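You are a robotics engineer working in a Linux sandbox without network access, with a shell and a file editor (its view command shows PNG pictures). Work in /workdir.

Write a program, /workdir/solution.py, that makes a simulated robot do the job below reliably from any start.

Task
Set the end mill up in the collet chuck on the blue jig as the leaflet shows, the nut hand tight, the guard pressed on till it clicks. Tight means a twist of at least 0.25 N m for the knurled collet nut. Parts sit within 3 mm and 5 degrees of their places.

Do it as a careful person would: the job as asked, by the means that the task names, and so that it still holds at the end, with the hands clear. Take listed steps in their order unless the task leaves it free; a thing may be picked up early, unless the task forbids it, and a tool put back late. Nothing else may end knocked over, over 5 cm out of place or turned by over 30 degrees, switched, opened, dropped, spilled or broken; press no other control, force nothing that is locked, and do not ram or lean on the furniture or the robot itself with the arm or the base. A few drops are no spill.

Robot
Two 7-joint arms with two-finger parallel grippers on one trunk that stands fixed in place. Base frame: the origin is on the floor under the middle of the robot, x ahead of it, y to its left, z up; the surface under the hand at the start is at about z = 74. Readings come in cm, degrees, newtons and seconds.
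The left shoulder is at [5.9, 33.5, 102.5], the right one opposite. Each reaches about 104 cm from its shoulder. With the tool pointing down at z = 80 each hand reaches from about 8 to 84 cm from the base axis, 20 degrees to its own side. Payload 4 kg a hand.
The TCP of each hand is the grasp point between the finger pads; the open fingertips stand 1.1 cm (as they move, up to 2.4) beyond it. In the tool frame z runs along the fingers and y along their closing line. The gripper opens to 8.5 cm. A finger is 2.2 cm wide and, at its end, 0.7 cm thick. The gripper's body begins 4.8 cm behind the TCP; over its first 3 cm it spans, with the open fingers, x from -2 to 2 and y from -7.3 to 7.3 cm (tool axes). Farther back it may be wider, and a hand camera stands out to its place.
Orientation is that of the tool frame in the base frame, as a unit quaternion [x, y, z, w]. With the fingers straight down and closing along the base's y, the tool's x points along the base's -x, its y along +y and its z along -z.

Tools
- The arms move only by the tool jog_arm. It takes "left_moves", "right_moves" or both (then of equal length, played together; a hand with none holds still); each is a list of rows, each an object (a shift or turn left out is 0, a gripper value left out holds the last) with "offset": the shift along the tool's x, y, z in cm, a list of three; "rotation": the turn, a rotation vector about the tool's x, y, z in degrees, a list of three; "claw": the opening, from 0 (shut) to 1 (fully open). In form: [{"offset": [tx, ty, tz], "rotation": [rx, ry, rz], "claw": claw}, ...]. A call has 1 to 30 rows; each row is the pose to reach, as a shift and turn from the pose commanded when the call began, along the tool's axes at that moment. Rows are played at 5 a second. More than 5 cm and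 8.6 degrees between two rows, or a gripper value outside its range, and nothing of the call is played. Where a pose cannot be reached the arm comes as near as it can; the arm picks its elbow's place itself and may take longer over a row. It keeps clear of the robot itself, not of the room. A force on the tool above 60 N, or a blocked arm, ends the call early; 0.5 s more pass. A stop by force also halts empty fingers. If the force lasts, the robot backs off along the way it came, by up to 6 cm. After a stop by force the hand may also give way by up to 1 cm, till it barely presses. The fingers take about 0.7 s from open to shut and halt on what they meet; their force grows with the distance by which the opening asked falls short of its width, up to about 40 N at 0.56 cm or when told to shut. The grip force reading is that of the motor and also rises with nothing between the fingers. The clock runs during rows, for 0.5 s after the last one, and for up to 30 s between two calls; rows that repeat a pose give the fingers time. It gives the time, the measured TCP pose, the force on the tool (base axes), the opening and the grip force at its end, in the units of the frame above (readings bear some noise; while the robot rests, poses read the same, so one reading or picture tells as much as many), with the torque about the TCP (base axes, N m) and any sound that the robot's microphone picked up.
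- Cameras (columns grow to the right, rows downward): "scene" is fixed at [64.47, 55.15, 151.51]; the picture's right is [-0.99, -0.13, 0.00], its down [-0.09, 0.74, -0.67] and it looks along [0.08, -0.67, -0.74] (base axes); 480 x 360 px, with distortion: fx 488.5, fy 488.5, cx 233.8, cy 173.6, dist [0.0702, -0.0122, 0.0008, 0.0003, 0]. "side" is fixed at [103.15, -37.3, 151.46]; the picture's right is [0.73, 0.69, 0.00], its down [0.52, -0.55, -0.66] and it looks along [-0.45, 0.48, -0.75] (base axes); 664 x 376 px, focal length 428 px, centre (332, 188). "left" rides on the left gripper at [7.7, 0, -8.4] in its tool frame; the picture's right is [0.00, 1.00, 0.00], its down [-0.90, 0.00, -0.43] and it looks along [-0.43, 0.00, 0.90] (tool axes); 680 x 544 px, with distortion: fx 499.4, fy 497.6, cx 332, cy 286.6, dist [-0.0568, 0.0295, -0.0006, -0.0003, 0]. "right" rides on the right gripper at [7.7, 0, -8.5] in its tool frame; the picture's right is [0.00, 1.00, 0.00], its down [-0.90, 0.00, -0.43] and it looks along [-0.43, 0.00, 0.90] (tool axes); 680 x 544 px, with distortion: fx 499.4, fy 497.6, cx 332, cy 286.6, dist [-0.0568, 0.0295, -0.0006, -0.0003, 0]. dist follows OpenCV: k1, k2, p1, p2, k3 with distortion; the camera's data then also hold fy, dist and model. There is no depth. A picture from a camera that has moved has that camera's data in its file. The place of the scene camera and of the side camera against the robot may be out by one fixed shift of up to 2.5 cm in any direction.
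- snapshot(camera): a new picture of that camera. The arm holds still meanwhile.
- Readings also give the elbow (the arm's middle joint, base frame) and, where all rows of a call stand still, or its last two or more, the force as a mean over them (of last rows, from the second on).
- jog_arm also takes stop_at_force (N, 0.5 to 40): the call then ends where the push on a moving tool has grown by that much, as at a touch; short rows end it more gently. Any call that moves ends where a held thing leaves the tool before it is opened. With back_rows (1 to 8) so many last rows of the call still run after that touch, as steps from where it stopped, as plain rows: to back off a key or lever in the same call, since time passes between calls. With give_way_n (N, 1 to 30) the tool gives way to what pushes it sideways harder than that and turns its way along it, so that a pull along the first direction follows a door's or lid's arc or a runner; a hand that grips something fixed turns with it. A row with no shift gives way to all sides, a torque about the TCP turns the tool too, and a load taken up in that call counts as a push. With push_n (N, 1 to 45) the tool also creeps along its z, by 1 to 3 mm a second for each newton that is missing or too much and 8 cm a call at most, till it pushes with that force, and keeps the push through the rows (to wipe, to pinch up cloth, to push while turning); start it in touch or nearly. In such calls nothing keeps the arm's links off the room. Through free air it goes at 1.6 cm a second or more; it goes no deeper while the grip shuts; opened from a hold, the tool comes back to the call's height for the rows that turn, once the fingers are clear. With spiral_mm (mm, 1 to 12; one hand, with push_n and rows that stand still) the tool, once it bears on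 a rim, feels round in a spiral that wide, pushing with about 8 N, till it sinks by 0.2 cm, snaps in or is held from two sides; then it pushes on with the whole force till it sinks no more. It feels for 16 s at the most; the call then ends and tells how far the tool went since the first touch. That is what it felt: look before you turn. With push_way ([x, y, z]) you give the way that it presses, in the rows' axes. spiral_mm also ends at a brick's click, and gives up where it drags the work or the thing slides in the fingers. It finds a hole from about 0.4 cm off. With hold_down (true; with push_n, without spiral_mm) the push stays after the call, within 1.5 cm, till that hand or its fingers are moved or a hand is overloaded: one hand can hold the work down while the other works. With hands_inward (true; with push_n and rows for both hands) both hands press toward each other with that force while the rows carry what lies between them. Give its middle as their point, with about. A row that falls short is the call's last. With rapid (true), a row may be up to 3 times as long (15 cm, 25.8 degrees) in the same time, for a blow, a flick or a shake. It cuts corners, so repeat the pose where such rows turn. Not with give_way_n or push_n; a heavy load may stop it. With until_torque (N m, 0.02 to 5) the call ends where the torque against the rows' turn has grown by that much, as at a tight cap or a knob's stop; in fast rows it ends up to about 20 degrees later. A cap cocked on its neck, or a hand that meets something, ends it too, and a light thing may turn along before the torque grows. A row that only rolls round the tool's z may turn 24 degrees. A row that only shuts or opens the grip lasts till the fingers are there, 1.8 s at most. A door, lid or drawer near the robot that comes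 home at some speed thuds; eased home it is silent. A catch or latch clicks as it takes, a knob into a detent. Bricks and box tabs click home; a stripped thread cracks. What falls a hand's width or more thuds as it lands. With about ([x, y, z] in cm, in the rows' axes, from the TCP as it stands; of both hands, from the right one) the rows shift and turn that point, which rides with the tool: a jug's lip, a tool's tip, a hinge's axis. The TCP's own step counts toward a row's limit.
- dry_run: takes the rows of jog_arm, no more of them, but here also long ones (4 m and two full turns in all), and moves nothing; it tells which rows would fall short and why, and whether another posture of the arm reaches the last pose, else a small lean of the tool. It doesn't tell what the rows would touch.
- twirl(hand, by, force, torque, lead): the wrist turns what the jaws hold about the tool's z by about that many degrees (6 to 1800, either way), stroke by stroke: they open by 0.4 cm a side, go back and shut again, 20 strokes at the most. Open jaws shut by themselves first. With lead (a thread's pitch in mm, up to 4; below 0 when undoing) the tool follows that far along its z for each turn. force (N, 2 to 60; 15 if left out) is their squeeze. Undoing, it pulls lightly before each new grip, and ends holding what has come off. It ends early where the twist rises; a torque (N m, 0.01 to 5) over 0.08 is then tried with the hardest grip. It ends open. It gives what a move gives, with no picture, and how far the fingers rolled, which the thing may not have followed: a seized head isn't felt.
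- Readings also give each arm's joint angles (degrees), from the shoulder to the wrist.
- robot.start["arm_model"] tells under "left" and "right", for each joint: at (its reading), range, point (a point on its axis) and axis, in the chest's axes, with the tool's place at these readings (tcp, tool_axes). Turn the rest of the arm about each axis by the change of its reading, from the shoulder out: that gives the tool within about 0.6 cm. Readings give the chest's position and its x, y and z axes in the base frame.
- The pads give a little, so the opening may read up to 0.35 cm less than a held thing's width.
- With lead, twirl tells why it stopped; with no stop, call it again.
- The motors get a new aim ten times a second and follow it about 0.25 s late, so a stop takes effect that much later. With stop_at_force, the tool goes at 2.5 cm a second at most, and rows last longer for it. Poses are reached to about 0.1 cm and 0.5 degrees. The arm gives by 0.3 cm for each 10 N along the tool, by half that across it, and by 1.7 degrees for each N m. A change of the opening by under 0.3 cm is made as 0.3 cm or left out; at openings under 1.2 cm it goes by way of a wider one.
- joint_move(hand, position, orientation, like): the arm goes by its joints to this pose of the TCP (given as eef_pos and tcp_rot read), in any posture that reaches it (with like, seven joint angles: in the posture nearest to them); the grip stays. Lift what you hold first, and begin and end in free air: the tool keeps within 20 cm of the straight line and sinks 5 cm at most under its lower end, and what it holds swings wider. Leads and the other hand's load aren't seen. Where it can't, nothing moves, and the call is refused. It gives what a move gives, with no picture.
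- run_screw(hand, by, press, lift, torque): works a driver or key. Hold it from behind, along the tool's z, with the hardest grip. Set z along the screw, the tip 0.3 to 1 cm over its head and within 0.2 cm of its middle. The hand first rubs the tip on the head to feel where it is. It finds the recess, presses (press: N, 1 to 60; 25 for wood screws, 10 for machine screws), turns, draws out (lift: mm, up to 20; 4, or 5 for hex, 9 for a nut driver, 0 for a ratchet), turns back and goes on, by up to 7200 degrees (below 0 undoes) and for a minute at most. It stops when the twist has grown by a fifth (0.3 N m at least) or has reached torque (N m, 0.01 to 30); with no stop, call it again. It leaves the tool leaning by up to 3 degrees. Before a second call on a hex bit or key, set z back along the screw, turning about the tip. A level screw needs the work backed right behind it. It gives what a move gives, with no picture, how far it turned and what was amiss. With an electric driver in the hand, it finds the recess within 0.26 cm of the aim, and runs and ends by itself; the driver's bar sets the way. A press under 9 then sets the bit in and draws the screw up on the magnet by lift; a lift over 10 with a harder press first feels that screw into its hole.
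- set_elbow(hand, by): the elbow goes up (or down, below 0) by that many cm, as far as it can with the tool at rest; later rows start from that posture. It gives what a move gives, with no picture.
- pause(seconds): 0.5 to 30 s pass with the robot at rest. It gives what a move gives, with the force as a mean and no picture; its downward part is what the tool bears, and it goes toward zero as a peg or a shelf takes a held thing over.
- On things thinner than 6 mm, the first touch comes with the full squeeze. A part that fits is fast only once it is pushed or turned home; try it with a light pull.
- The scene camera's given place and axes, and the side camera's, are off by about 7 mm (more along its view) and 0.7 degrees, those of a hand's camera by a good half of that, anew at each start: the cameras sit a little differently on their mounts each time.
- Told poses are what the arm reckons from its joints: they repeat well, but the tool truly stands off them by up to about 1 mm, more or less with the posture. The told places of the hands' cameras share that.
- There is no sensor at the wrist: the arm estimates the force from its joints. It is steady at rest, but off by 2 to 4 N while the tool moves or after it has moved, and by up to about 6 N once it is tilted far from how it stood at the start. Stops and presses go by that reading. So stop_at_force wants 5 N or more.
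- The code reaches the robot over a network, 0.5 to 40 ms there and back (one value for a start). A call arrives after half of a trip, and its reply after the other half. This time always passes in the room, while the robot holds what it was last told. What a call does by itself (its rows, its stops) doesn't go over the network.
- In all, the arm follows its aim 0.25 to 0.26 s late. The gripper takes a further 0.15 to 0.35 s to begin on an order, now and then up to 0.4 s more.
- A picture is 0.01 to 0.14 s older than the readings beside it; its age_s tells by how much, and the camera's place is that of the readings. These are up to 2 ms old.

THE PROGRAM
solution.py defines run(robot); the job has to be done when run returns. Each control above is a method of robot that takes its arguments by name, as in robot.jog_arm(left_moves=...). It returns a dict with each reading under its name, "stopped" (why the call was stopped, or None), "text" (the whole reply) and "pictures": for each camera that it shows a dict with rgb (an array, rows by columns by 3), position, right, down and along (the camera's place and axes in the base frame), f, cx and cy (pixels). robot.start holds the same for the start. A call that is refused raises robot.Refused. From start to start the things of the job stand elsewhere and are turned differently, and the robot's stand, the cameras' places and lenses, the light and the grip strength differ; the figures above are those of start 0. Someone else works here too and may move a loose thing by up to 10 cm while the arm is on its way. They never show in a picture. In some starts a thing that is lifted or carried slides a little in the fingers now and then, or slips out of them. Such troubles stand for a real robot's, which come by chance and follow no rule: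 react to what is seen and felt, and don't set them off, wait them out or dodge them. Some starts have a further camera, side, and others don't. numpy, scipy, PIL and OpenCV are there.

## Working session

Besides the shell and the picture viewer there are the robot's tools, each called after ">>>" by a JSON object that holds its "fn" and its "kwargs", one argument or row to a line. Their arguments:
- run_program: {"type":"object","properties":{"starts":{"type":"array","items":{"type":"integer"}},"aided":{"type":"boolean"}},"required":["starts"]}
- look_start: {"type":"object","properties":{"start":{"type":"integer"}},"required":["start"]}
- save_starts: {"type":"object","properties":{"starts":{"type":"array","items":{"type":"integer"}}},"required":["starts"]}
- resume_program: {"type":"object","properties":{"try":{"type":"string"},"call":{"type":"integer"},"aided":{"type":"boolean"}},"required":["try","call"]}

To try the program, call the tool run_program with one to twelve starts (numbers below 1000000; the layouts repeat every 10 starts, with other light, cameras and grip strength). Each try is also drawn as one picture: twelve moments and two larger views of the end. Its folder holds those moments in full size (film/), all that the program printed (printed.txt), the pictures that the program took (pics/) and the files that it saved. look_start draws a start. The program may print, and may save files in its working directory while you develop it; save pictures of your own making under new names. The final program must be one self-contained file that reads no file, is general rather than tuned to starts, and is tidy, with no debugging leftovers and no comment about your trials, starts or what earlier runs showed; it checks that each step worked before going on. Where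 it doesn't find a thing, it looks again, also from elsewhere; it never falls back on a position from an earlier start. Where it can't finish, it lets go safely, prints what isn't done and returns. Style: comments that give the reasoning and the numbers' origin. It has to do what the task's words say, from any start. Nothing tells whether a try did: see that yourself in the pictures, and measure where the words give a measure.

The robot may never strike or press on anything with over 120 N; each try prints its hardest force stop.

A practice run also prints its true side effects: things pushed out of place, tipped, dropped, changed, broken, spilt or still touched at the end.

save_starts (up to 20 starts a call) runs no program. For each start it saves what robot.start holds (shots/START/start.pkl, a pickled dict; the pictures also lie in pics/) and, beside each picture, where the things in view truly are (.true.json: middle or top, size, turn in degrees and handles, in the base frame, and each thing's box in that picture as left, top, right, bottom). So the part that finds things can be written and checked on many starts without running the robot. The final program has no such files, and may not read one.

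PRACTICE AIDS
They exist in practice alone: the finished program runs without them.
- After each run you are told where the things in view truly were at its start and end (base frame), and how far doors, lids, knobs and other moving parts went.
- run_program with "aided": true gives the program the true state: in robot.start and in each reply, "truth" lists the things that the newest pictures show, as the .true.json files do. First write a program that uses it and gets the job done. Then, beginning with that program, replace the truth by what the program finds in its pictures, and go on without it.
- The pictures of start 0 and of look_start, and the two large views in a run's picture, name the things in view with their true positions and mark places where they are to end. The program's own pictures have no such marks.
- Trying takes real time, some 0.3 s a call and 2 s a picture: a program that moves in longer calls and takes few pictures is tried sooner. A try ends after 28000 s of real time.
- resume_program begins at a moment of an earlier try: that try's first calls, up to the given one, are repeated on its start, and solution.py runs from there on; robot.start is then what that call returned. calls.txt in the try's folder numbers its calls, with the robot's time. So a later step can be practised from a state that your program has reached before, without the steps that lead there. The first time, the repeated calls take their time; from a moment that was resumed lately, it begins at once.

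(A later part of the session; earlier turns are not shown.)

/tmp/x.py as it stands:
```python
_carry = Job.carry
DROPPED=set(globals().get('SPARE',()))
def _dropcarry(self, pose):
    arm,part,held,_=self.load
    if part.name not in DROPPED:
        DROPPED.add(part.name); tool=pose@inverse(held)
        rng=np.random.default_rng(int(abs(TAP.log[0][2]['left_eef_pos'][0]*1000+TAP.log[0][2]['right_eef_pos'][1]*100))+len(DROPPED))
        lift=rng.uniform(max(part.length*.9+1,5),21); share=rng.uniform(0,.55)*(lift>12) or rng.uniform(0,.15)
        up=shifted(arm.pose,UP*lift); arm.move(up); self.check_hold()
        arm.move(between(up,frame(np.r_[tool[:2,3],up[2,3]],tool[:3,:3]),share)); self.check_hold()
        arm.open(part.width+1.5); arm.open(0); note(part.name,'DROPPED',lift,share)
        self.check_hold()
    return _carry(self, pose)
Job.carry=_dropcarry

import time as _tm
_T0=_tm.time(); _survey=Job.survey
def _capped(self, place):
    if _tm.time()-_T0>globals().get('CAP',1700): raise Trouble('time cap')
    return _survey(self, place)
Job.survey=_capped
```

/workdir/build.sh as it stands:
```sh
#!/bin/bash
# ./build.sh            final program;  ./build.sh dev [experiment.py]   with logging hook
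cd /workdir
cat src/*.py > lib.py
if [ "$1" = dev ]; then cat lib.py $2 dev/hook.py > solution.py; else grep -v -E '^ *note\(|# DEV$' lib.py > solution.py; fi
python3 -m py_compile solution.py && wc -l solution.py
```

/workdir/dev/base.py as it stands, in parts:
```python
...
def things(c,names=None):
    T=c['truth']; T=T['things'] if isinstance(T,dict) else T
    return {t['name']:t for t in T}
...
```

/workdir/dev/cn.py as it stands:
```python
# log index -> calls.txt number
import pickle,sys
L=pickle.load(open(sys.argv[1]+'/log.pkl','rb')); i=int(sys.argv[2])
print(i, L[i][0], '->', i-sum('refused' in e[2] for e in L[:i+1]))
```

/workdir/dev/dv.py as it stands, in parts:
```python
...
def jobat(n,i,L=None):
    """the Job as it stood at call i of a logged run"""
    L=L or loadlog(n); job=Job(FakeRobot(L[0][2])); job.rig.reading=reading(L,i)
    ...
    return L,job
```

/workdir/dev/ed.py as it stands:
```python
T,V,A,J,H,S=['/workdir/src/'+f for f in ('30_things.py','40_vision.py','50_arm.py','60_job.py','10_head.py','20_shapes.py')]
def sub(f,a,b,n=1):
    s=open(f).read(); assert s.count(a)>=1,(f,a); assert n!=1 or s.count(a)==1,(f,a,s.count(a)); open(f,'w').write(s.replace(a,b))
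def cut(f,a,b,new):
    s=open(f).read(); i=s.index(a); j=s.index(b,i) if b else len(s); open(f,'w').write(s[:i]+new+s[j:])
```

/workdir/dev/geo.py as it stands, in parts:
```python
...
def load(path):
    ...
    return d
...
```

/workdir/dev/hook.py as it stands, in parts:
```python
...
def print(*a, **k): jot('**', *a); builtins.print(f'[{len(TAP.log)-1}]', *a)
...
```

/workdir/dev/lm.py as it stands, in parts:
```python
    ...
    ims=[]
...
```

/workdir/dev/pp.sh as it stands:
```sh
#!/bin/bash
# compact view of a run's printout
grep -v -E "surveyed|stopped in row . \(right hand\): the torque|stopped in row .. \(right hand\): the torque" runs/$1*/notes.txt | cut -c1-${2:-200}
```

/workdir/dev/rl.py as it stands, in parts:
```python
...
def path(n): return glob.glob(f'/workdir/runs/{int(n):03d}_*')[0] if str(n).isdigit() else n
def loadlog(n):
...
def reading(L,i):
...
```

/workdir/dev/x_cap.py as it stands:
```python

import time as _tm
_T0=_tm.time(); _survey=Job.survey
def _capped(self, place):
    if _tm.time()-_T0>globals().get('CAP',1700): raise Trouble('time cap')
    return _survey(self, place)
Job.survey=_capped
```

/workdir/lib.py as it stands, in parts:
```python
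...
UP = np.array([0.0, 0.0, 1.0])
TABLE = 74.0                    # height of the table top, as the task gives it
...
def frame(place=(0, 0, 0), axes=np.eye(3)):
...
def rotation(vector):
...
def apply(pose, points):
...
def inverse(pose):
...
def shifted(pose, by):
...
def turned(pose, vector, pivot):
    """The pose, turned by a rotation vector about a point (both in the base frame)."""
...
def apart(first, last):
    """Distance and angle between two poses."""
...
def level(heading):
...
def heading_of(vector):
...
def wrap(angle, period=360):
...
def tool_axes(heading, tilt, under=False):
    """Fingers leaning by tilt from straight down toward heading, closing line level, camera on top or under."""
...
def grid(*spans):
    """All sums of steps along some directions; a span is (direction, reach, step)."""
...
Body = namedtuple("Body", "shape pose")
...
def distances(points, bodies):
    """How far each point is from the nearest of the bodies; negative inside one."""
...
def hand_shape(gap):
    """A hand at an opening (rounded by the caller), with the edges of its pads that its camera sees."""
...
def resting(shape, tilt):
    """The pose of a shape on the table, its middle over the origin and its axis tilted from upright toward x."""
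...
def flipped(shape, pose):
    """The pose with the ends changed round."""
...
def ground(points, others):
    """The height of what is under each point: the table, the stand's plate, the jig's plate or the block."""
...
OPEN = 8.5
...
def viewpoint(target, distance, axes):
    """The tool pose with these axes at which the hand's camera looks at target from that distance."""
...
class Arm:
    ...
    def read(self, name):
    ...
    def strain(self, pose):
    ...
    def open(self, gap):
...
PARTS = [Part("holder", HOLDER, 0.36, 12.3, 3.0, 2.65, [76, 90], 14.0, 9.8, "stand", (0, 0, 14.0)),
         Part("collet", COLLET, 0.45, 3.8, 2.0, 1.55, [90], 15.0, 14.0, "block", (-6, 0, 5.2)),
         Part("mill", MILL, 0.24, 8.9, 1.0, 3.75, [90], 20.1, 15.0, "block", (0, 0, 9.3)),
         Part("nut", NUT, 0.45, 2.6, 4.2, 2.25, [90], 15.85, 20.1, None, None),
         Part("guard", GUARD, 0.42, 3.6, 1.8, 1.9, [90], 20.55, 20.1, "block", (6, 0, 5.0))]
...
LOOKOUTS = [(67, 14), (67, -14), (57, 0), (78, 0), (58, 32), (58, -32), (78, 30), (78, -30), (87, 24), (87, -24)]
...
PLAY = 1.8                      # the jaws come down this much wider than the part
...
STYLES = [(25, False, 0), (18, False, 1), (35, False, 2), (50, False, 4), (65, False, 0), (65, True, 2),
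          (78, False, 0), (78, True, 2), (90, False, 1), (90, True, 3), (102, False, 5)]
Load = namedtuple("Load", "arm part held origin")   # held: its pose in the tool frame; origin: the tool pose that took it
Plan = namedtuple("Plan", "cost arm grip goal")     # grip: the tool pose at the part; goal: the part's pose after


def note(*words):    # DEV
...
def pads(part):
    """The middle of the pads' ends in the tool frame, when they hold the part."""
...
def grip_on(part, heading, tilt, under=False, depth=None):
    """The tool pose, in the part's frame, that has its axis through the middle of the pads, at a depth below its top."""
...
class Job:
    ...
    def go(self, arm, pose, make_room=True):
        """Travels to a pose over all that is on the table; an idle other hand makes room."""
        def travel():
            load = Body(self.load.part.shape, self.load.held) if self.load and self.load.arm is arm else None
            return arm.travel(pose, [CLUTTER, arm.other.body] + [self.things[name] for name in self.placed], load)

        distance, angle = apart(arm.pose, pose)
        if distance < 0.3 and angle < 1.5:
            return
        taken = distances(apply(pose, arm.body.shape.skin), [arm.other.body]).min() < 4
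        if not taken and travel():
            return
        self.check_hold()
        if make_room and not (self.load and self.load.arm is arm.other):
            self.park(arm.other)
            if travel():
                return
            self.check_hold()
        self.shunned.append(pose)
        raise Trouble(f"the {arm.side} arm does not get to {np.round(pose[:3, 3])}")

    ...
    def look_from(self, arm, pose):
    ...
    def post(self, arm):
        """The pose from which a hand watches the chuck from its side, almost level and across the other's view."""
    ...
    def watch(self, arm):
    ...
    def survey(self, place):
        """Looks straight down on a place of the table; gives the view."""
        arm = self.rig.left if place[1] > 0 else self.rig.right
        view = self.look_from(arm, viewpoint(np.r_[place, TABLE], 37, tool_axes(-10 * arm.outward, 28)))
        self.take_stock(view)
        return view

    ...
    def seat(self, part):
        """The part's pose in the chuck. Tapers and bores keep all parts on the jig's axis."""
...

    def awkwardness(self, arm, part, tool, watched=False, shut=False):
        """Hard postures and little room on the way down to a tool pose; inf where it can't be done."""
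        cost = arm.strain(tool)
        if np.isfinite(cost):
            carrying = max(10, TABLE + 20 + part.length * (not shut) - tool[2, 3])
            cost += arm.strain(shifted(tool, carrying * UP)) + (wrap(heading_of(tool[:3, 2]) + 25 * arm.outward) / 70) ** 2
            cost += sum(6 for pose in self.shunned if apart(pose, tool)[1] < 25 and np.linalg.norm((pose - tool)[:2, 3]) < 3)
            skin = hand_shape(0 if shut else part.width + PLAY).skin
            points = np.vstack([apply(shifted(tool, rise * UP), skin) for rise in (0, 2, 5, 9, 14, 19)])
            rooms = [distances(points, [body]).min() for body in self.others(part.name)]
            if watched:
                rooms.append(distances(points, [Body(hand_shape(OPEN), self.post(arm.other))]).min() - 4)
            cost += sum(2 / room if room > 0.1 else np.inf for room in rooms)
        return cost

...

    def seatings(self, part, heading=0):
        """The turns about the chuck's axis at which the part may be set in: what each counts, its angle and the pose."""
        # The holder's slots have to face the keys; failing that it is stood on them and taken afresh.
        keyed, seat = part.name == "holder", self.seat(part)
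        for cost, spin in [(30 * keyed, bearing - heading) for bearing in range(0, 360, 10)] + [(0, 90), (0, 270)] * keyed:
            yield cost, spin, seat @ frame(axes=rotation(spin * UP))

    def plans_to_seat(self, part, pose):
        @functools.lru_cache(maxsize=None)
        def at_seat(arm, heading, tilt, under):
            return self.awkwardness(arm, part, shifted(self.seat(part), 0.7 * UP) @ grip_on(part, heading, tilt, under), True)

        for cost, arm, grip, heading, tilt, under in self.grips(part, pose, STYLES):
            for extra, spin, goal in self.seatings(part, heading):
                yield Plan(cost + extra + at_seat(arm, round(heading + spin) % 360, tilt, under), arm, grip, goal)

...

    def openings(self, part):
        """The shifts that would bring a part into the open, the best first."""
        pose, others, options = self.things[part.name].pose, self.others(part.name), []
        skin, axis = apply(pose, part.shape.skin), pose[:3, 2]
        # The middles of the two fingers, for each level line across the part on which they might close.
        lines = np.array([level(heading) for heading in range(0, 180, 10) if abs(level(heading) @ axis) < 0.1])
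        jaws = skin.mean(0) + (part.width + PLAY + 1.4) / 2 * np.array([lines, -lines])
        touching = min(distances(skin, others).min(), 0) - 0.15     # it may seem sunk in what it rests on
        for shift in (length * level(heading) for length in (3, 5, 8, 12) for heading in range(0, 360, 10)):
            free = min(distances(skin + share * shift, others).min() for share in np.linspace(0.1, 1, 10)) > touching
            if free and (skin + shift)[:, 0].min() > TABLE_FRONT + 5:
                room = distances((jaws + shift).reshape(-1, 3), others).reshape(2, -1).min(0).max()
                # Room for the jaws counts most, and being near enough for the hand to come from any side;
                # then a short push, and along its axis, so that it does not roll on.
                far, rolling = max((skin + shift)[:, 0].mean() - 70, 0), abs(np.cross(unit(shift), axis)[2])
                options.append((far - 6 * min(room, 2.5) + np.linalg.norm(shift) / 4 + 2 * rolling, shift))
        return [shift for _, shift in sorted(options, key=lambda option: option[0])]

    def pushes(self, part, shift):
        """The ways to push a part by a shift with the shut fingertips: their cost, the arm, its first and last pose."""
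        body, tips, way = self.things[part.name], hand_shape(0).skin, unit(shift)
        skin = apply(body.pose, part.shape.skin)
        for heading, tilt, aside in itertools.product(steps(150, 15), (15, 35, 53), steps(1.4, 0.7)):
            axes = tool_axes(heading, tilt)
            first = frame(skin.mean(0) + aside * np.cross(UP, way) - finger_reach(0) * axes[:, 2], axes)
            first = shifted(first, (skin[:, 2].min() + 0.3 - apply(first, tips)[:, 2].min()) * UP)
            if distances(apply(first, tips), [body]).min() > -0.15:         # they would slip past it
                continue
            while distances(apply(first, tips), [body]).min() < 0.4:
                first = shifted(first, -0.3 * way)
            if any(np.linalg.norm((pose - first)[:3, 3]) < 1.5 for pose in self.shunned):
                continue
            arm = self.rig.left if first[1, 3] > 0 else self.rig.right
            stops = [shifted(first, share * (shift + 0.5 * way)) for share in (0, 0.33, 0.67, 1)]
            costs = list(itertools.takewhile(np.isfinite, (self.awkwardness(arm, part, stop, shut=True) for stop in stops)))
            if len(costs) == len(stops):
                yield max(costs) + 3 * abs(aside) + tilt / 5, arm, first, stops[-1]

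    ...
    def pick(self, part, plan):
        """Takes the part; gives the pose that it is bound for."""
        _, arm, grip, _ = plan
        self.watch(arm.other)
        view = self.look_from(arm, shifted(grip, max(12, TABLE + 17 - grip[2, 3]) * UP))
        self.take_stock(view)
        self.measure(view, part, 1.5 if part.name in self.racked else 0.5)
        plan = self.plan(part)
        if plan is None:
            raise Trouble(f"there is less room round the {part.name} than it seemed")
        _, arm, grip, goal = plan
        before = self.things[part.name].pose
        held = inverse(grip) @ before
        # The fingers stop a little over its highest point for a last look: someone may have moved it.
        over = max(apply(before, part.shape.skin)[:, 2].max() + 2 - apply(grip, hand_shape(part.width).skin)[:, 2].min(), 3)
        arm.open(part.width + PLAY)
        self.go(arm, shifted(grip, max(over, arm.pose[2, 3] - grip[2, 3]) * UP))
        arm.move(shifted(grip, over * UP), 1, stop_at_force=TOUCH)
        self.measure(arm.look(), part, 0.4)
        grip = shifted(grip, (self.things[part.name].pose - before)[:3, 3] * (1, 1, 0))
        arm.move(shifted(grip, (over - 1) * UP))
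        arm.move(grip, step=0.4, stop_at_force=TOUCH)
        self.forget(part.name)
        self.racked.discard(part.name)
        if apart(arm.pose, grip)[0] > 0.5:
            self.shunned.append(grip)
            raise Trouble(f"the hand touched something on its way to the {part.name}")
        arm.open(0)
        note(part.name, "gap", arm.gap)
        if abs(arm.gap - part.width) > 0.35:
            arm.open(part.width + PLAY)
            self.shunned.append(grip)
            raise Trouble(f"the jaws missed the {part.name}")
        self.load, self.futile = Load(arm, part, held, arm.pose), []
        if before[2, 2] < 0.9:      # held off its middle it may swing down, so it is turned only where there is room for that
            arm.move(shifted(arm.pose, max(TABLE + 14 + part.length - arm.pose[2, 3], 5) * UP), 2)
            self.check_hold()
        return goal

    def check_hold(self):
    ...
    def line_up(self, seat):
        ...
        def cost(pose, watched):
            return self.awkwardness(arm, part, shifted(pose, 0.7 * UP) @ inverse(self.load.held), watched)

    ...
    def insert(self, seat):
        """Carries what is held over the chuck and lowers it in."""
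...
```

```bash
cd /workdir; python3 - <<'E'
import sys; sys.path.insert(0,'dev')
from ed import *
sub(J,'''Plan = namedtuple("Plan", "cost arm grip goal")     # grip: the tool pose at the part; goal: the part's pose after
''','''# tool: the pose at the part; gap: the opening on the way down; heading, tilt, under: how the hand then holds it.
Grip = namedtuple("Grip", "cost arm tool gap held heading tilt under")
Plan = namedtuple("Plan", "cost grip goal")         # goal: the part's pose after
''')
cut(J,'    def awkwardness(self','    def seatings(self','''    def awkwardness(self, arm, part, tool, gap=None, watched=False):
        """Hard postures and little room on the way down to a tool pose; inf where it can't be done."""
        cost, gap = arm.strain(tool), part.width + PLAY if gap is None else gap
        if np.isfinite(cost):
            carrying = max(10, TABLE + 20 + part.length * (gap > 0) - tool[2, 3])
            cost += arm.strain(shifted(tool, carrying * UP)) + (wrap(heading_of(tool[:3, 2]) + 25 * arm.outward) / 70) ** 2
            cost += sum(6 for pose in self.shunned if apart(pose, tool)[1] < 25 and np.linalg.norm((pose - tool)[:2, 3]) < 3)
            points = np.vstack([apply(shifted(tool, rise * UP), hand_shape(gap).skin) for rise in (0, 2, 5, 9, 14, 19)])
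            rooms = [distances(points, [body]).min() for body in self.others(part.name)]
            if watched:
                rooms.append(distances(points, [Body(hand_shape(OPEN), self.post(arm.other))]).min() - 4)
            cost += sum(2 / room if room > 0.1 else np.inf for room in rooms)
        return cost

    def grips(self, part, pose, styles, skew):
        """The ways to take a part at a pose. With a skew the jaws come at it aslant, and turn it by that much as they close."""
        others, gap = self.others(part.name), part.width + PLAY + 2.5 * abs(np.tan(np.radians(skew)))
        skin = np.vstack([hand_shape(part.width).skin, hand_shape(gap).skin])
        lowest = heading_of(-pose[2, :3]) if abs(pose[2, 2]) < 0.99 else 0      # the side it lies on
        floor = ground(apply(pose, [part.shape.middle]), others)[0]
        floor += 0.15 if floor == TABLE else 0.3        # the margins with which their heights are known
        for (tilt, under, cost, *depth), turn in itertools.product(styles, range(0, 360, 10)):
            tool = pose @ grip_on(part, lowest + turn, tilt, under, *depth)
            # The hand must not be too flat, nor the jaws so far from level that one passes over the part.
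            if tool[2, 2] > -0.67 or abs(tool[2, 1]) > 0.11 * part.width:
                continue
            short = max(floor - apply(tool, skin)[:, 2].min(), 0)       # what it rests on keeps the fingers this much higher
            tool = shifted(tool, short * UP)
            tool, held = turned(tool, skew * UP, apply(tool, pads(part))), inverse(tool) @ pose
            if short > 1.2 or skew and distances(apply(tool @ held, part.shape.skin), others).min() < 0.2:
                continue
            for arm in self.rig.arms:
                across = max(-arm.outward * pose[1, 3], 0)
                if across < 12:
                    total = cost + self.awkwardness(arm, part, tool, gap) + (short / 0.3) ** 2 + (tool[2, 1] / 0.2) ** 2 + across
                    if np.isfinite(total):
                        yield Grip(total, arm, tool, gap, held, lowest + turn, tilt, under)

''')
cut(J,'    def plans_to_seat(self','    def openings(self','''    def plans_to_seat(self, part, pose, skew):
        @functools.lru_cache(maxsize=None)
        def at_seat(arm, *style):
            return self.awkwardness(arm, part, shifted(self.seat(part), 0.7 * UP) @ grip_on(part, *style), watched=True)

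        for grip in self.grips(part, pose, STYLES, skew):
            for extra, spin, goal in self.seatings(part, grip.heading):
                there = at_seat(grip.arm, round(grip.heading + spin) % 360, grip.tilt, grip.under)
                yield Plan(grip.cost + extra + there, grip, goal)

    def plans_to_lay(self, part, pose, skew):
        """For a part on its head, or one that lies badly: it is laid down in the open, to be taken afresh."""
        detour = 12 + 50 * self.laid[part.name]     # doing so again is a last resort
        depths = [1.5] if part.name == "holder" else {1.0, part.length / 2, part.length - 1.0}
        styles = itertools.product((45, 65, 90, 115, 135), (False, True), [0], depths)
        for grip in sorted(self.grips(part, pose, styles, skew), key=lambda grip: grip.cost)[:8]:
            near = np.array([57, 16 * grip.arm.outward, TABLE + 1])
            spots = near + grid((level(0), 2, 2), (level(90), 16, 2))
            merit = np.minimum(distances(spots, self.others(part.name)), 10) - 0.1 * np.linalg.norm(spots - near, axis=1)
            for bearing in range(0, 360, 30):
                goal = (frame(spots[merit.argmax()] * (1, 1, 0), rotation(bearing * UP)) @ resting(part.shape, part.lying[0])
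                        @ frame(axes=rotation(-grip.heading * UP)))
                # With its top toward the robot it is easiest to take.
                there = self.awkwardness(grip.arm, part, goal @ inverse(grip.held)) + (wrap(bearing - 180) / 90) ** 2
                yield Plan(detour + grip.cost + there, grip, goal)

    def plan(self, part):
        """The easiest way to take the part and set it in, or to lay it down better; None if there is no way."""
        pose = self.things[part.name].pose
        ways = [pose]
        if part.name == "collet" and abs(pose[2, 2]) < 0.9:     # either end may go on top
            ways.append(flipped(part.shape, pose))
        # Far out the hand can only lean away from the robot, and so can't get square to all that lies there.
        for skews in ([0], [-20, 20], [-35, 35], [-50, 50])[:4 if abs(pose[2, 2]) < 0.3 else 1]:
            plans = [(plan, way) for way, skew in itertools.product(ways, skews)
                     for plan in (*self.plans_to_seat(part, way, skew), *self.plans_to_lay(part, way, skew))
                     if np.isfinite(plan.cost)]
            if plans:
                best, way = min(plans, key=lambda pair: pair[0].cost)
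                self.things[part.name] = Body(part.shape, way)
                note("plan", best.cost, skews, best.grip.arm.side, heading_of(best.grip.tool[:3, 2]), best.grip.tool, "then", best.goal @ inverse(best.grip.held))
                return best
        return None

''')
sub(J,"self.awkwardness(arm, part, stop, shut=True)","self.awkwardness(arm, part, stop, 0)")
sub(J,"@ inverse(self.load.held), watched)","@ inverse(self.load.held), watched=watched)")
sub(J,'''        _, arm, grip, _ = plan
        self.watch(arm.other)
''','''        arm, grip = plan.grip.arm, plan.grip.tool
        self.watch(arm.other)
''')
sub(J,'''        _, arm, grip, goal = plan
        before = self.things[part.name].pose
        held = inverse(grip) @ before
''','''        arm, grip, before = plan.grip.arm, plan.grip.tool, self.things[part.name].pose
''')
sub(J,'''        arm.open(part.width + PLAY)
        self.go(arm, shifted(grip, max(over''','''        arm.open(plan.grip.gap)
        self.go(arm, shifted(grip, max(over''')
sub(J,'''Load(arm, part, held, arm.pose), []''','''Load(arm, part, plan.grip.held, arm.pose), []''')
sub(J,'''            self.check_hold()
        return goal
''','''            self.check_hold()
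        return plan.goal
''')
sub(J,'''        view = self.look_from(arm, viewpoint(np.r_[place, TABLE], 37, tool_axes(-10 * arm.outward, 28)))
''','''        pose = viewpoint(np.r_[place, TABLE], 37, tool_axes(-10 * arm.outward, 28))
        while pose[0, 3] > 70 and arm.strain(pose) > 20:        # what is too far out is seen from nearer by
            pose = shifted(pose, -level(0))
        view = self.look_from(arm, pose)
''')
E
./build.sh; python3 dev/lint.py
cat > /tmp/g2.py <<'E'
from dv import *
import lib
lib.note=lambda *w: print(*[x[:3,3] if isinstance(x,np.ndarray) and x.shape==(4,4) else x for x in w])
def lay(job,part,mid,ax,tilt=90):
    job.things[part.name]=Body(part.shape,frame((*mid,0),rotation(heading_of(ax)*UP))@resting(part.shape,tilt))
    t=time.time(); p=job.plan(part); print('==',part.name,mid,ax,p and (round(p.cost),p.grip.tool[:3,2],p.grip.gap,'seat' if p.goal[2,2]>.9 else 'lay'),round(time.time()-t))
L,job=jobat('runs/045_start82',224)
for a in job.rig.arms: print([round(a.strain(viewpoint(np.r_[p,TABLE], 37, tool_axes(-10 * a.outward, 28))),1) for p in LOOKOUTS+[(82,0),(85,12),(90,12),(85,-12)] if p[1]*a.outward>=0])
for mid,ax in (((81.9,-10),(-.09,1)),((80.9,-7.6),(-.09,1)),((78.3,-7.4),(0,1)),((93.7,22),(1,1)),((93.7,22),(1,-1)),((93.7,22),(0,1)),((79,11.7),(0,1)),((82,2),(0,1))): lay(job,PARTS[2],mid,ax)
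L,job=jobat('runs/045_start80',160); job.things.pop('holder',None)
lay(job,PARTS[0],(91.2,12.1),(.5,.83),76)
L,job=jobat('runs/045_start81',57)
lay(job,PARTS[0],(67.5,11),(-.88,-.4),90)
L,job=jobat('runs/045_start83',56)
lay(job,PARTS[0],(69.3,13.3),(.91,.34),90)
E
./py /tmp/g2.py
```

```text
1681 solution.py
unused def run
1682 lines
[np.float64(0.2), np.float64(0.2), np.float64(0.1), np.float64(0.2), np.float64(0.1), np.float64(0.1), np.float64(0.1), np.float64(0.1), np.float64(2.1)]
[np.float64(0.2), np.float64(0.2), np.float64(0.1), np.float64(0.2), np.float64(0.1), np.float64(0.1), np.float64(0.1), np.float64(0.1)]
plan 35.243410159427384 [-35, 35] right 60.142764557884256 [81.08 -7.45 76.43] then [55.   -9.58 76.43]
== mill (81.9, -10) (-0.09, 1) (35, array([ 0.35,  0.61, -0.71]), np.float64(4.550518845524274), 'lay') 1
plan 40.92655970783485 [-35, 35] right 60.142764557884256 [80.39 -8.49 76.43] then [ 55.   -13.03  76.43]
== mill (80.9, -7.6) (-0.09, 1) (41, array([ 0.35,  0.61, -0.71]), np.float64(4.550518845524274), 'lay') 1
== mill (78.3, -7.4) (0, 1) None 1
plan 31.546415295473864 [-20, 20] left 25.00000000000001 [90.33 19.13 76.43] then [57.   32.48 76.43]
== mill (93.7, 22) (1, 1) (32, array([ 0.64,  0.3 , -0.71]), np.float64(3.7099255856655056), 'lay') 1
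plan 28.016003344282637 [-20, 20] left -25.00000000000001 [92.77 22.43 76.43] then [57.   29.03 76.43]
== mill (93.7, 22) (1, -1) (28, array([ 0.64, -0.3 , -0.71]), np.float64(3.7099255856655056), 'lay') 1
== mill (93.7, 22) (0, 1) None 1
plan 18.60342042564783 [-20, 20] left -70.00000000000003 [78.68 14.81 76.53] then [72.32  3.87 92.72]
== mill (79, 11.7) (0, 1) (19, array([ 0.22, -0.6 , -0.77]), np.float64(3.7099255856655056), 'seat') 2
plan 32.21430817907705 [-20, 20] left -70.00000000000003 [81.65  6.41 76.43] then [53.12 25.76 76.43]
== mill (82, 2) (0, 1) (32, array([ 0.24, -0.66, -0.71]), np.float64(3.7099255856655056), 'lay') 1
== holder (91.2, 12.1) (0.5, 0.83) None 1
plan 5.2980731600268385 [0] left 24.443954780416544 [62.47  8.72 77.52] then [72.96  3.29 87.33]
== holder (67.5, 11) (-0.88, -0.4) (5, array([ 0.38,  0.17, -0.91]), np.float64(4.8), 'seat') 7Traceback (most recent call last):
  File "/tmp/g2.py", line 14, in <module>
    L,job=jobat('runs/045_start83',56)
          ~~~~~^^^^^^^^^^^^^^^^^^^^^^^
  File "/workdir/dev/dv.py", line 49, in jobat
    L=L or loadlog(n); job=Job(FakeRobot(L[0][2])); job.rig.reading=reading(L,i)
           ~~~~~~~^^^
  File "/workdir/dev/rl.py", line 8, in loadlog
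    L=pickle.load(open(path(n)+'/log.pkl','rb'))
                  ~~~~^^^^^^^^^^^^^^^^^^^^^^^^^
FileNotFoundError: [Errno 2] No such file or directory: 'runs/045_start83/log.pkl'
```

```bash
cd /workdir; cat > /tmp/l2.py <<'E'
from rl import *
L=loadlog(sys.argv[1])
for i in range(int(sys.argv[2]),int(sys.argv[3])):
    n,kw,rep=L[i]; r=reading(L,i)
    print(i,n,{k:(np.round(v,1) if k=='position' else v) for k,v in kw.items() if k in('hand','position','camera')},[k for k in kw if 'moves' in k],r['left_eef_pos'],r['right_eef_pos'],rep.get('refused','')[:150],rep.get('stopped'))
E
./py /tmp/l2.py runs/045_start80 74 90;  ./py dev/rl.py runs/045_start80 3 0.7 "range(75,89)"
```

```text
74 snapshot {'camera': 'right'} [] [68.97, 25.09, 91.71] [72.32, -9.72, 91.62]  None
75 jog_arm {} ['left_moves'] [68.99, 25.03, 94.68] [72.34, -9.72, 91.61]  None
76 joint_move {'hand': 'left', 'position': array([82.6, 24.8, 99.9])} [] [82.61, 24.74, 99.9] [72.33, -9.71, 91.62]  None
77 snapshot {'camera': 'left'} [] [82.61, 24.74, 99.9] [72.33, -9.71, 91.62]  None
78 joint_move {'hand': 'left', 'position': array([78.4, 31.2, 94.7])} [] [78.37, 31.23, 94.68] [72.33, -9.7, 91.62]  None
79 jog_arm {} ['left_moves'] [78.42, 31.3, 91.87] [72.32, -9.71, 91.63]  None
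80 snapshot {'camera': 'left'} [] [78.42, 31.3, 91.87] [72.32, -9.71, 91.63]  None
81 jog_arm {} ['right_moves'] [78.37, 31.25, 91.74] [72.36, -9.7, 94.68]  None
82 joint_move {'hand': 'right', 'position': array([ 58., -27., 102.])} [] [78.38, 31.25, 91.74] [58.02, -26.98, 102.05]  None
83 jog_arm {} ['left_moves'] [78.36, 31.18, 94.71] [58.04, -26.98, 102.03]  None
84 joint_move {'hand': 'left', 'position': array([73.6, 30.8, 99.9])} [] [73.67, 30.81, 99.86] [58.03, -26.98, 102.03]  None
85 snapshot {'camera': 'left'} [] [73.67, 30.81, 99.86] [58.03, -26.98, 102.03]  None
86 joint_move {'hand': 'left', 'position': array([66.7, 30. , 94.7])} [] [66.69, 30.01, 94.71] [58.03, -26.98, 102.03]  None
87 jog_arm {} ['left_moves'] [66.78, 29.98, 91.7] [58.02, -26.98, 102.04]  None
88 snapshot {'camera': 'left'} [] [66.78, 29.98, 91.7] [58.02, -26.98, 102.04]  None
89 joint_move {'hand': 'right', 'position': array([52.6, -0.8, 99.9])} [] [66.76, 29.97, 91.7] [52.62, -0.78, 99.89]  None
```

View /tmp/a.png

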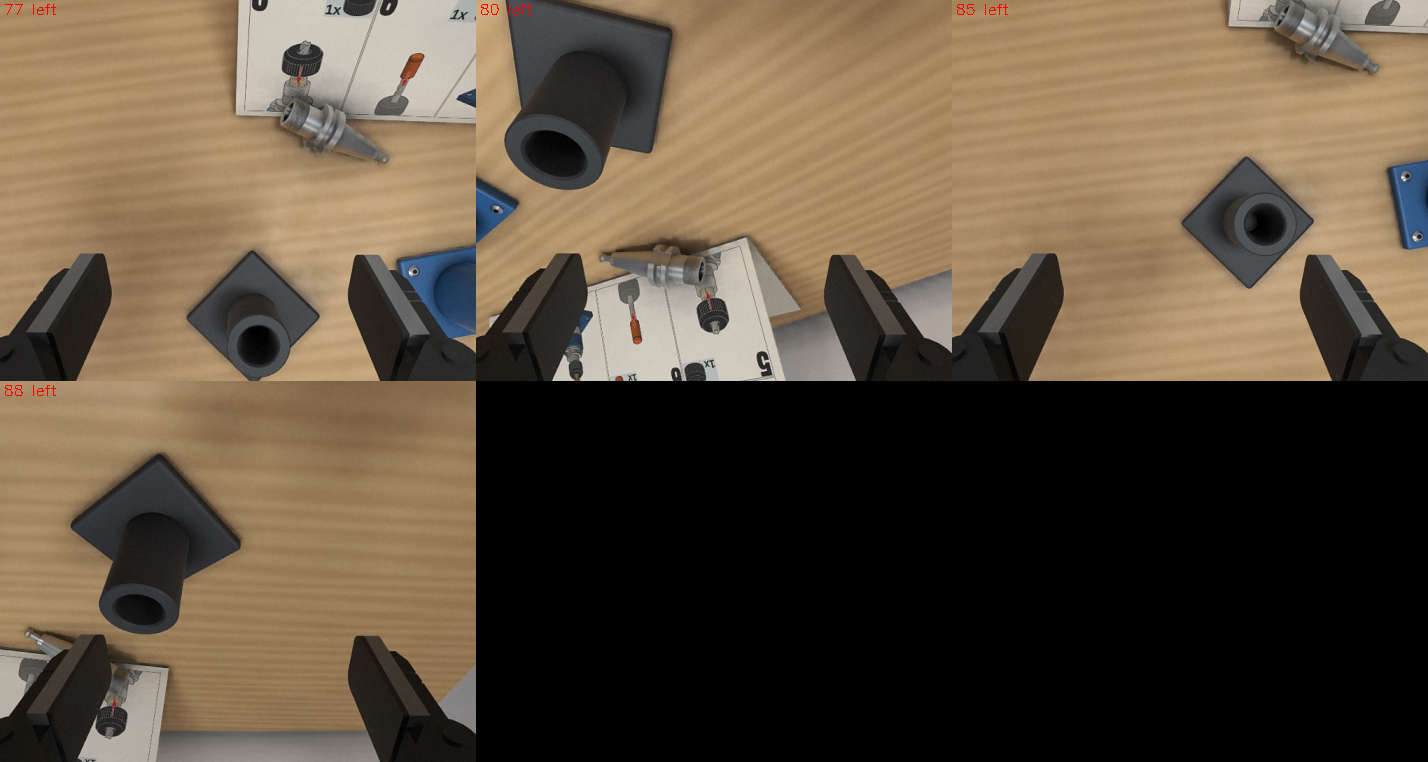

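```bash
cd /workdir
diff <(cat src/*.py) lib.py && echo built; grep -n "skew" src/60_job.py | head -20; for r in 82 81; do python3 dev/cn.py runs/045_start$r $([ $r = 82 ] && echo 208 || echo 51); done; python3 dev/cn.py runs/045_start80 50
```

```text
built
321:    def grips(self, part, pose, styles, skew):
322:        """The ways to take a part at a pose. With a skew the jaws come at it aslant, and turn it by that much as they close."""
323:        others, gap = self.others(part.name), part.width + PLAY + 2.5 * abs(np.tan(np.radians(skew)))
335:            tool, held = turned(tool, skew * UP, apply(tool, pads(part))), inverse(tool) @ pose
336:            if short > 1.2 or skew and distances(apply(tool @ held, part.shape.skin), others).min() < 0.2:
352:    def plans_to_seat(self, part, pose, skew):
357:        for grip in self.grips(part, pose, STYLES, skew):
362:    def plans_to_lay(self, part, pose, skew):
367:        for grip in sorted(self.grips(part, pose, styles, skew), key=lambda grip: grip.cost)[:8]:
385:        for skews in ([0], [-20, 20], [-35, 35], [-50, 50])[:4 if abs(pose[2, 2]) < 0.3 else 1]:
386:            plans = [(plan, way) for way, skew in itertools.product(ways, skews)
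387:                     for plan in (*self.plans_to_seat(part, way, skew), *self.plans_to_lay(part, way, skew))
392:                note("plan", best.cost, skews, best.grip.arm.side, heading_of(best.grip.tool[:3, 2]), best.grip.tool, "then", best.goal @ inverse(best.grip.held))
584:        raise Trouble(f"the {part.name} hangs askew in the fingers")
208 jog_arm -> 208
51 jog_arm -> 51
50 jog_arm -> 50
```

```bash
cd /workdir; cat > dev/mkresume.py <<'E'
"""mkresume.py RUN:idx ... -> /tmp/x.py that restores the state whose arm poses match robot.start"""
import sys,pickle
rows=[]
for a in sys.argv[1:]:
    r,i=a.split(':'); i=int(i); L=pickle.load(open(f'/workdir/runs/{r}/log.pkl','rb')); rep=L[i][2]
    rows.append((r,i+1,[float(x) for x in list(rep['left_eef_pos'])+list(rep['right_eef_pos'])]))
open('/tmp/x.py','w').write(f'''
_ROWS={rows}
_run0=run
def run(robot):
    global RESUME
    here=np.r_[robot.start['left_eef_pos'],robot.start['right_eef_pos']]
    RESUME=min(_ROWS,key=lambda r:np.linalg.norm(here-r[2]))[:2]
    _run0(robot)
'''+open('/workdir/dev/x_cap.py').read())
E
python3 dev/mkresume.py 045_start82:208 045_start81:51 045_start80:50; echo "CAP=900" >> /tmp/x.py; ./build.sh dev /tmp/x.py
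```

```text
1786 solution.py
```

>>> {"fn": "resume_program", "kwargs": {
  "try": "045_start82",
  "call": 208,
  "aided": true
}}

```text
start 82: the program ran to its end; ended at 1235 s after 249 calls; force stops 0; side effects: chuck collet was dropped, not set down; chuck mill was dropped, not set down; chuck holder was dropped, not set down; picture: runs/046_start82/film.png
truly, at the start (base frame, cm): taper holder middle [61.9, 11.6, 81.8], turned -78.0 degrees; collet middle [73.5, -10.9, 77.3], turned -96.0 degrees; long end mill middle [72.9, -16.9, 78.8], turned -96.0 degrees; knurled collet nut middle [65.1, -18.5, 75.3], turned -63.0 degrees; tip guard middle [72.4, -22.9, 77.2], turned -96.0 degrees; holder stand middle [61.9, 11.6, 78.4], turned -113.0 degrees
truly, at the end (base frame, cm): taper holder middle [73.0, 2.0, 81.8], turned -89.0 degrees; collet middle [73.0, 2.0, 87.1], turned -177.0 degrees; long end mill middle [73.0, 2.0, 89.6], turned 24.0 degrees; knurled collet nut middle [73.0, 2.0, 88.1], turned -21.0 degrees; tip guard middle [73.0, 2.0, 92.7], turned -95.0 degrees; holder stand middle [61.8, 11.6, 78.4], turned -113.0 degrees; collet block middle [72.9, -16.9, 75.3], turned -95.0 degrees
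[249] Done.
```

>>> {"fn": "resume_program", "kwargs": {
  "try": "045_start81",
  "call": 51,
  "aided": true
}}

```text
start 81: the program ran to its end; ended at 1100 s after 203 calls; force stops 0; side effects: chuck holder on the floor; chuck holder was dropped, not set down; picture: runs/047_start81/film.png
truly, at the start (base frame, cm): taper holder middle [73.4, 25.1, 81.8], turned -70.0 degrees; collet middle [69.5, -16.3, 77.3], turned -78.0 degrees; long end mill middle [70.7, -22.2, 78.8], turned -78.0 degrees; knurled collet nut middle [57.8, -5.0, 75.3], turned -102.0 degrees; tip guard middle [71.9, -28.1, 77.2], turned -78.0 degrees; holder stand middle [73.4, 25.1, 78.4], turned -105.0 degrees; collet block middle [70.7, -22.2, 75.3], turned -78.0 degrees
truly, at the end (base frame, cm): taper holder middle [-56.6, 48.5, 1.9], turned 21.0 degrees; collet middle [69.5, -16.3, 77.3], turned -78.0 degrees; long end mill middle [70.7, -22.2, 78.8], turned -78.0 degrees; knurled collet nut middle [57.8, -5.0, 75.3], turned -102.0 degrees; tip guard middle [71.9, -28.1, 77.2], turned -78.0 degrees; holder stand middle [73.2, 25.1, 78.4], turned -105.0 degrees; collet block middle [70.7, -22.2, 75.3], turned -78.0 degrees; leaflet middle [96.0, 15.3, 87.3], turned -96.0 degrees
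[28] To put the holder in place: the holder slipped out of the fingers.
[102] To find the holder: the holder is not to be seen.
[175] To find the holder: the holder is not to be seen.
[201] To find the holder: time cap.
[201] To find the holder: time cap.
[203] Not done: find the holder, put the holder in place, put the collet in place, put the mill in place, put the nut in place, tighten the nut, put the guard in place, press the guard on.
```

```bash
cd /workdir; dev/pp.sh 046_start82 220 | grep -v candidate | head -24; echo; dev/pp.sh 047_start81 220 | head -20; ./py /tmp/l2.py runs/047_start81 14 30
```

```text
[16 276s] mill found 0.45 @[81.51 -5.59 74.39] yaw 95.1 axis [-0.09  1.    0.  ] [ 81.92 -10.02  74.39] False   T [81.9, -9.9, 74.5] 5.0 90 [73.8, 75.2]
[16 277s] plan 36.99 [-35, 35] right 60.24 @[81.09 -7.47 76.43] yaw 60.2 axis [ 0.35  0.61 -0.71] then @[55.   -9.58 76.54] yaw 90.0 axis [ 0.    0.71 -0.71]
[20 284s] mill measured 0.72 @[81.37 -5.53 74.39] yaw 98.4 axis [-0.15  0.99  0.  ]   T [81.9, -9.9, 74.5] 5.0 90 [73.8, 75.2]
[20 285s] plan 33.35 [-35, 35] right 63.56 @[ 82.09 -14.26  76.43] yaw 63.6 axis [ 0.31  0.63 -0.71] then @[ 55.   -16.48  76.54] yaw 90.0 axis [ 0.    0.71 -0.71]
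[27 291s] mill measured 0.62 @[81.46 -5.54 74.35] yaw 94.2 axis [-0.09  1.    0.  ]   T [81.9, -9.9, 74.5] 5.0 90 [73.8, 75.2]
[30 292s] mill gap 0.99   T [84.4, -10.2, 74.5] -28.0 90 [73.8, 75.2]
[42 305s] mill lowered @[55.03 -7.53 74.72] yaw 63.8 axis [0. 1. 0.] to go [0.03 0.02 0.07] [-0.6  1.9  0.3]   T [55.2, -11.9, 74.6] -2.0 90 [73.9, 75.3]
[62 352s] mill found 0.40 @[55.21 -7.55 74.45] yaw 82.6 axis [0.02 1.   0.  ] [ 55.12 -12.    74.45] False   T [55.1, -11.9, 74.5] -1.0 90 [73.8, 75.2]
[62 358s] plan 14.51 [0] right 88.94 @[ 55.16 -10.2   76.67] yaw 88.9 axis [ 0.  0. -1.] then @[72.63 -0.23 91.35] yaw -61.3 axis [0.17 0.98 0.  ]
[66 367s] mill measured 0.68 @[55.12 -7.57 74.43] yaw 83.9 axis [0.01 1.   0.  ]   T [55.1, -11.9, 74.5] -1.0 90 [73.8, 75.2]
[66 376s] plan 14.78 [0] right 89.37 @[ 55.09 -10.22  76.67] yaw 89.4 axis [ 0.  0. -1.] then @[72.63 -0.24 91.35] yaw -61.3 axis [0.17 0.98 0.  ]
[69 381s] mill measured 0.57 @[55.15 -7.61 74.4 ] yaw 83.3 axis [0. 1. 0.]   T [55.1, -11.9, 74.5] -1.0 90 [73.8, 75.2]
[72 383s] mill gap 0.99   T [55.2, -11.9, 74.5] 0.0 90 [73.8, 75.2]
[81 393s] mill held 0.76 @[72.99  1.98 99.94] yaw 79.7 axis [-0.1 -0.3] [73.01  2.03 91.04] expected [73.01  2.01 90.95]   T [73.0, 2.0, 95.5] 22.0 0 [91.1, 100.0]
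[84 398s] mill lowered @[72.99  1.97 94.03] yaw 79.7 axis [0.1 0.2] to go [-0.02  0.01  0.13] [-1.3  2.1  2.4]   T [73.0, 2.0, 89.7] 22.0 1 [85.2, 94.1]
[91 407s] mill inspected 0.45 @[73.01  1.87 94.06] yaw -180.0 axis [-0.4  0.8] [ 0.   -0.09  0.05]   T [73.0, 1.9, 89.6] 22.0 0 [85.2, 94.1]
[91 414s] plan 8.80 [0] right -0.02 @[ 64.44 -18.53  76.89] yaw -0.0 axis [ 0.42 -0.   -0.91] then @[72.76  1.52 90.04] yaw 60.0 axis [ 0.21  0.37 -0.91]
[94 420s] nut measured 0.91 @[ 65.03 -18.55  76.77] yaw -11.2 axis [ 0. -0.]   T [65.1, -18.5, 75.3] -63.0 0 [74.0, 76.6]
[94 427s] plan 8.82 [0] right -1.22 @[ 64.52 -18.54  77.05] yaw -1.2 axis [ 0.42 -0.01 -0.91] then @[72.76  1.52 90.04] yaw 60.0 axis [ 0.21  0.37 -0.91]
[97 432s] nut measured 0.88 @[ 65.02 -18.61  76.75] yaw -14.0 axis [ 0. -0.]   T [65.1, -18.5, 75.3] -63.0 0 [74.0, 76.6]
[100 435s] nut gap 4.19   T [65.1, -18.6, 75.3] -64.0 0 [74.0, 76.6]
[108 442s] nut held 0.84 @[73.07  1.72 98.53] yaw 49.9 axis [0.1 0. ] [73.07  1.72 95.93] expected [73.09  1.78 95.99]   T [73.0, 2.0, 97.2] -3.0 1 [95.8, 98.5]
[111 449s] nut lowered @[72.99  1.88 89.91] yaw 50.1 axis [0. 0.] to go [-0.02 -0.08  0.26] [ 0.4 -0.3  3.6]   T [73.0, 2.0, 88.5] -3.0 0 [87.2, 89.8]
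[118 456s] nut inspected 0.81 @[72.98  1.95 89.85] yaw -180.0 axis [-0.4 -0.3] [-0.03 -0.01  0.09]   T [73.0, 2.0, 88.5] -3.0 0 [87.2, 89.8]

[6 78s] holder candidate 0.54 [67.5  11.06 76.31] [-0.9  -0.43 -0.  ]   T [67.5, 11.0, 76.3] -65.0 90 [73.7, 78.8]
[6 78s] holder candidate 0.21 [85.57  2.37 76.24] [-0.16 -0.99 -0.  ]   T [67.5, 11.0, 76.3] -65.0 90 [73.7, 78.8]
[6 78s] holder candidate 0.16 [87.5  22.32 76.23] [-0.06 -1.   -0.  ]   T [67.5, 11.0, 76.3] -65.0 90 [73.7, 78.8]
[16 113s] holder candidate 0.60 [67.49 11.03 76.29] [-0.9  -0.43 -0.  ]   T [67.5, 11.0, 76.3] -65.0 90 [73.7, 78.8]
[16 113s] holder found 0.60 @[61.92  8.41 76.29] yaw -64.8 axis [-0.9  -0.43 -0.  ] [67.49 11.03 76.29] False   T [67.5, 11.0, 76.3] -65.0 90 [73.7, 78.8]
[16 121s] plan 15.54 [0] left 25.19 @[62.76  8.81 77.51] yaw 25.2 axis [ 0.38  0.18 -0.91] then @[52.87 18.39 78.44] yaw -30.0 axis [ 0.17 -0.1  -0.98]
[20 135s] holder measured 0.51 @[61.92  8.41 76.25] yaw -64.8 axis [-0.9  -0.43 -0.  ]   T [67.5, 11.0, 76.3] -65.0 90 [73.7, 78.8]
[20 143s] plan 15.54 [0] left 25.20 @[62.76  8.81 77.48] yaw 25.2 axis [ 0.38  0.18 -0.91] then @[52.87 18.39 78.44] yaw -30.0 axis [ 0.17 -0.1  -0.98]
[23 148s] holder measured 0.44 @[61.91  8.37 76.29] yaw -64.5 axis [-0.9  -0.43 -0.  ]   T [67.5, 11.0, 76.3] -65.0 90 [73.7, 78.8]
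[26 150s] holder gap 2.97   T [67.5, 11.0, 76.3] -65.0 90 [73.7, 78.8]
   >> 28 ['heard: thud', 'stopped in row 5 (left hand): the held thing left the tool']
[28 154s] holder slipped @[57.29 14.2  97.35] yaw -6.1 axis [ 0.3  -0.   -0.95]   T [23.6, 24.1, 18.9] -135.0 22 [12.1, 25.8]
[28 154s] 
** To put the holder in place: the holder slipped out of the fingers.
   >> 29 ['heard: thud']
[34 176s] holder candidate 0.08 [66.02  9.28 80.12] [-0. -0.  1.]   T [-56.6, 48.5, 1.9] 21.0 77 [-1.6, 5.4]
[34 176s] holder candidate 0.07 [76.9  25.01 79.88] [ 0.72 -0.09  0.69]   T [-56.6, 48.5, 1.9] 21.0 77 [-1.6, 5.4]
[34 176s] holder candidate 0.05 [45.32 11.9  80.13] [-0.  0. -1.]   T [-56.6, 48.5, 1.9] 21.0 77 [-1.6, 5.4]
[40 208s] holder candidate 0.18 [50.46  8.61 76.  ] [ 0.18 -0.95  0.24]   T [-56.6, 48.5, 1.9] 21.0 77 [-1.6, 5.4]
[40 208s] holder candidate 0.12 [72.69 26.75 82.97] [-0.12  0.44  0.89]   T [-56.6, 48.5, 1.9] 21.0 77 [-1.6, 5.4]
14 joint_move {'hand': 'left', 'position': array([56.9, 14.9, 95. ])} [] [56.88, 14.89, 95.03] [66.21, -8.71, 97.67]  None
15 jog_arm {} ['left_moves'] [56.96, 14.92, 91.94] [66.2, -8.71, 97.67]  None
16 snapshot {'camera': 'left'} [] [56.96, 14.92, 91.94] [66.2, -8.71, 97.67]  None
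17 jog_arm {} ['left_moves'] [56.91, 14.94, 97.07] [66.21, -8.71, 97.66]  None
18 joint_move {'hand': 'left', 'position': array([62.8,  8.8, 97. ])} [] [62.82, 8.82, 97.02] [66.21, -8.71, 97.67]  None
19 jog_arm {} ['left_moves'] [62.67, 8.8, 90.91] [66.2, -8.71, 97.67]  None
20 snapshot {'camera': 'left'} [] [62.67, 8.8, 90.91] [66.2, -8.71, 97.67]  None
21 jog_arm {} ['left_moves'] [62.69, 8.8, 90.96] [66.21, -8.71, 97.67]  None
22 jog_arm {} ['left_moves'] [62.82, 8.76, 82.98] [66.21, -8.71, 97.67]  None
23 snapshot {'camera': 'left'} [] [62.82, 8.76, 82.98] [66.21, -8.71, 97.67]  None
24 jog_arm {} ['left_moves'] [62.71, 8.75, 82.12] [66.2, -8.71, 97.67]  None
25 jog_arm {} ['left_moves'] [62.75, 8.76, 77.37] [66.2, -8.71, 97.67]  None
26 jog_arm {} ['left_moves'] [62.75, 8.77, 77.45] [66.2, -8.71, 97.67]  None
27 jog_arm {} ['left_moves'] [62.8, 8.82, 100.33] [66.21, -8.71, 97.66]  None
28 jog_arm {} ['left_moves'] [57.29, 14.2, 97.35] [66.2, -8.7, 97.66]  stopped in row 5 (left hand): the held thing left the tool; the commanded pose is now the measured one
29 jog_arm {} ['left_moves'] [52.92, 15.02, 99.93] [66.22, -8.72, 97.67]  None
```

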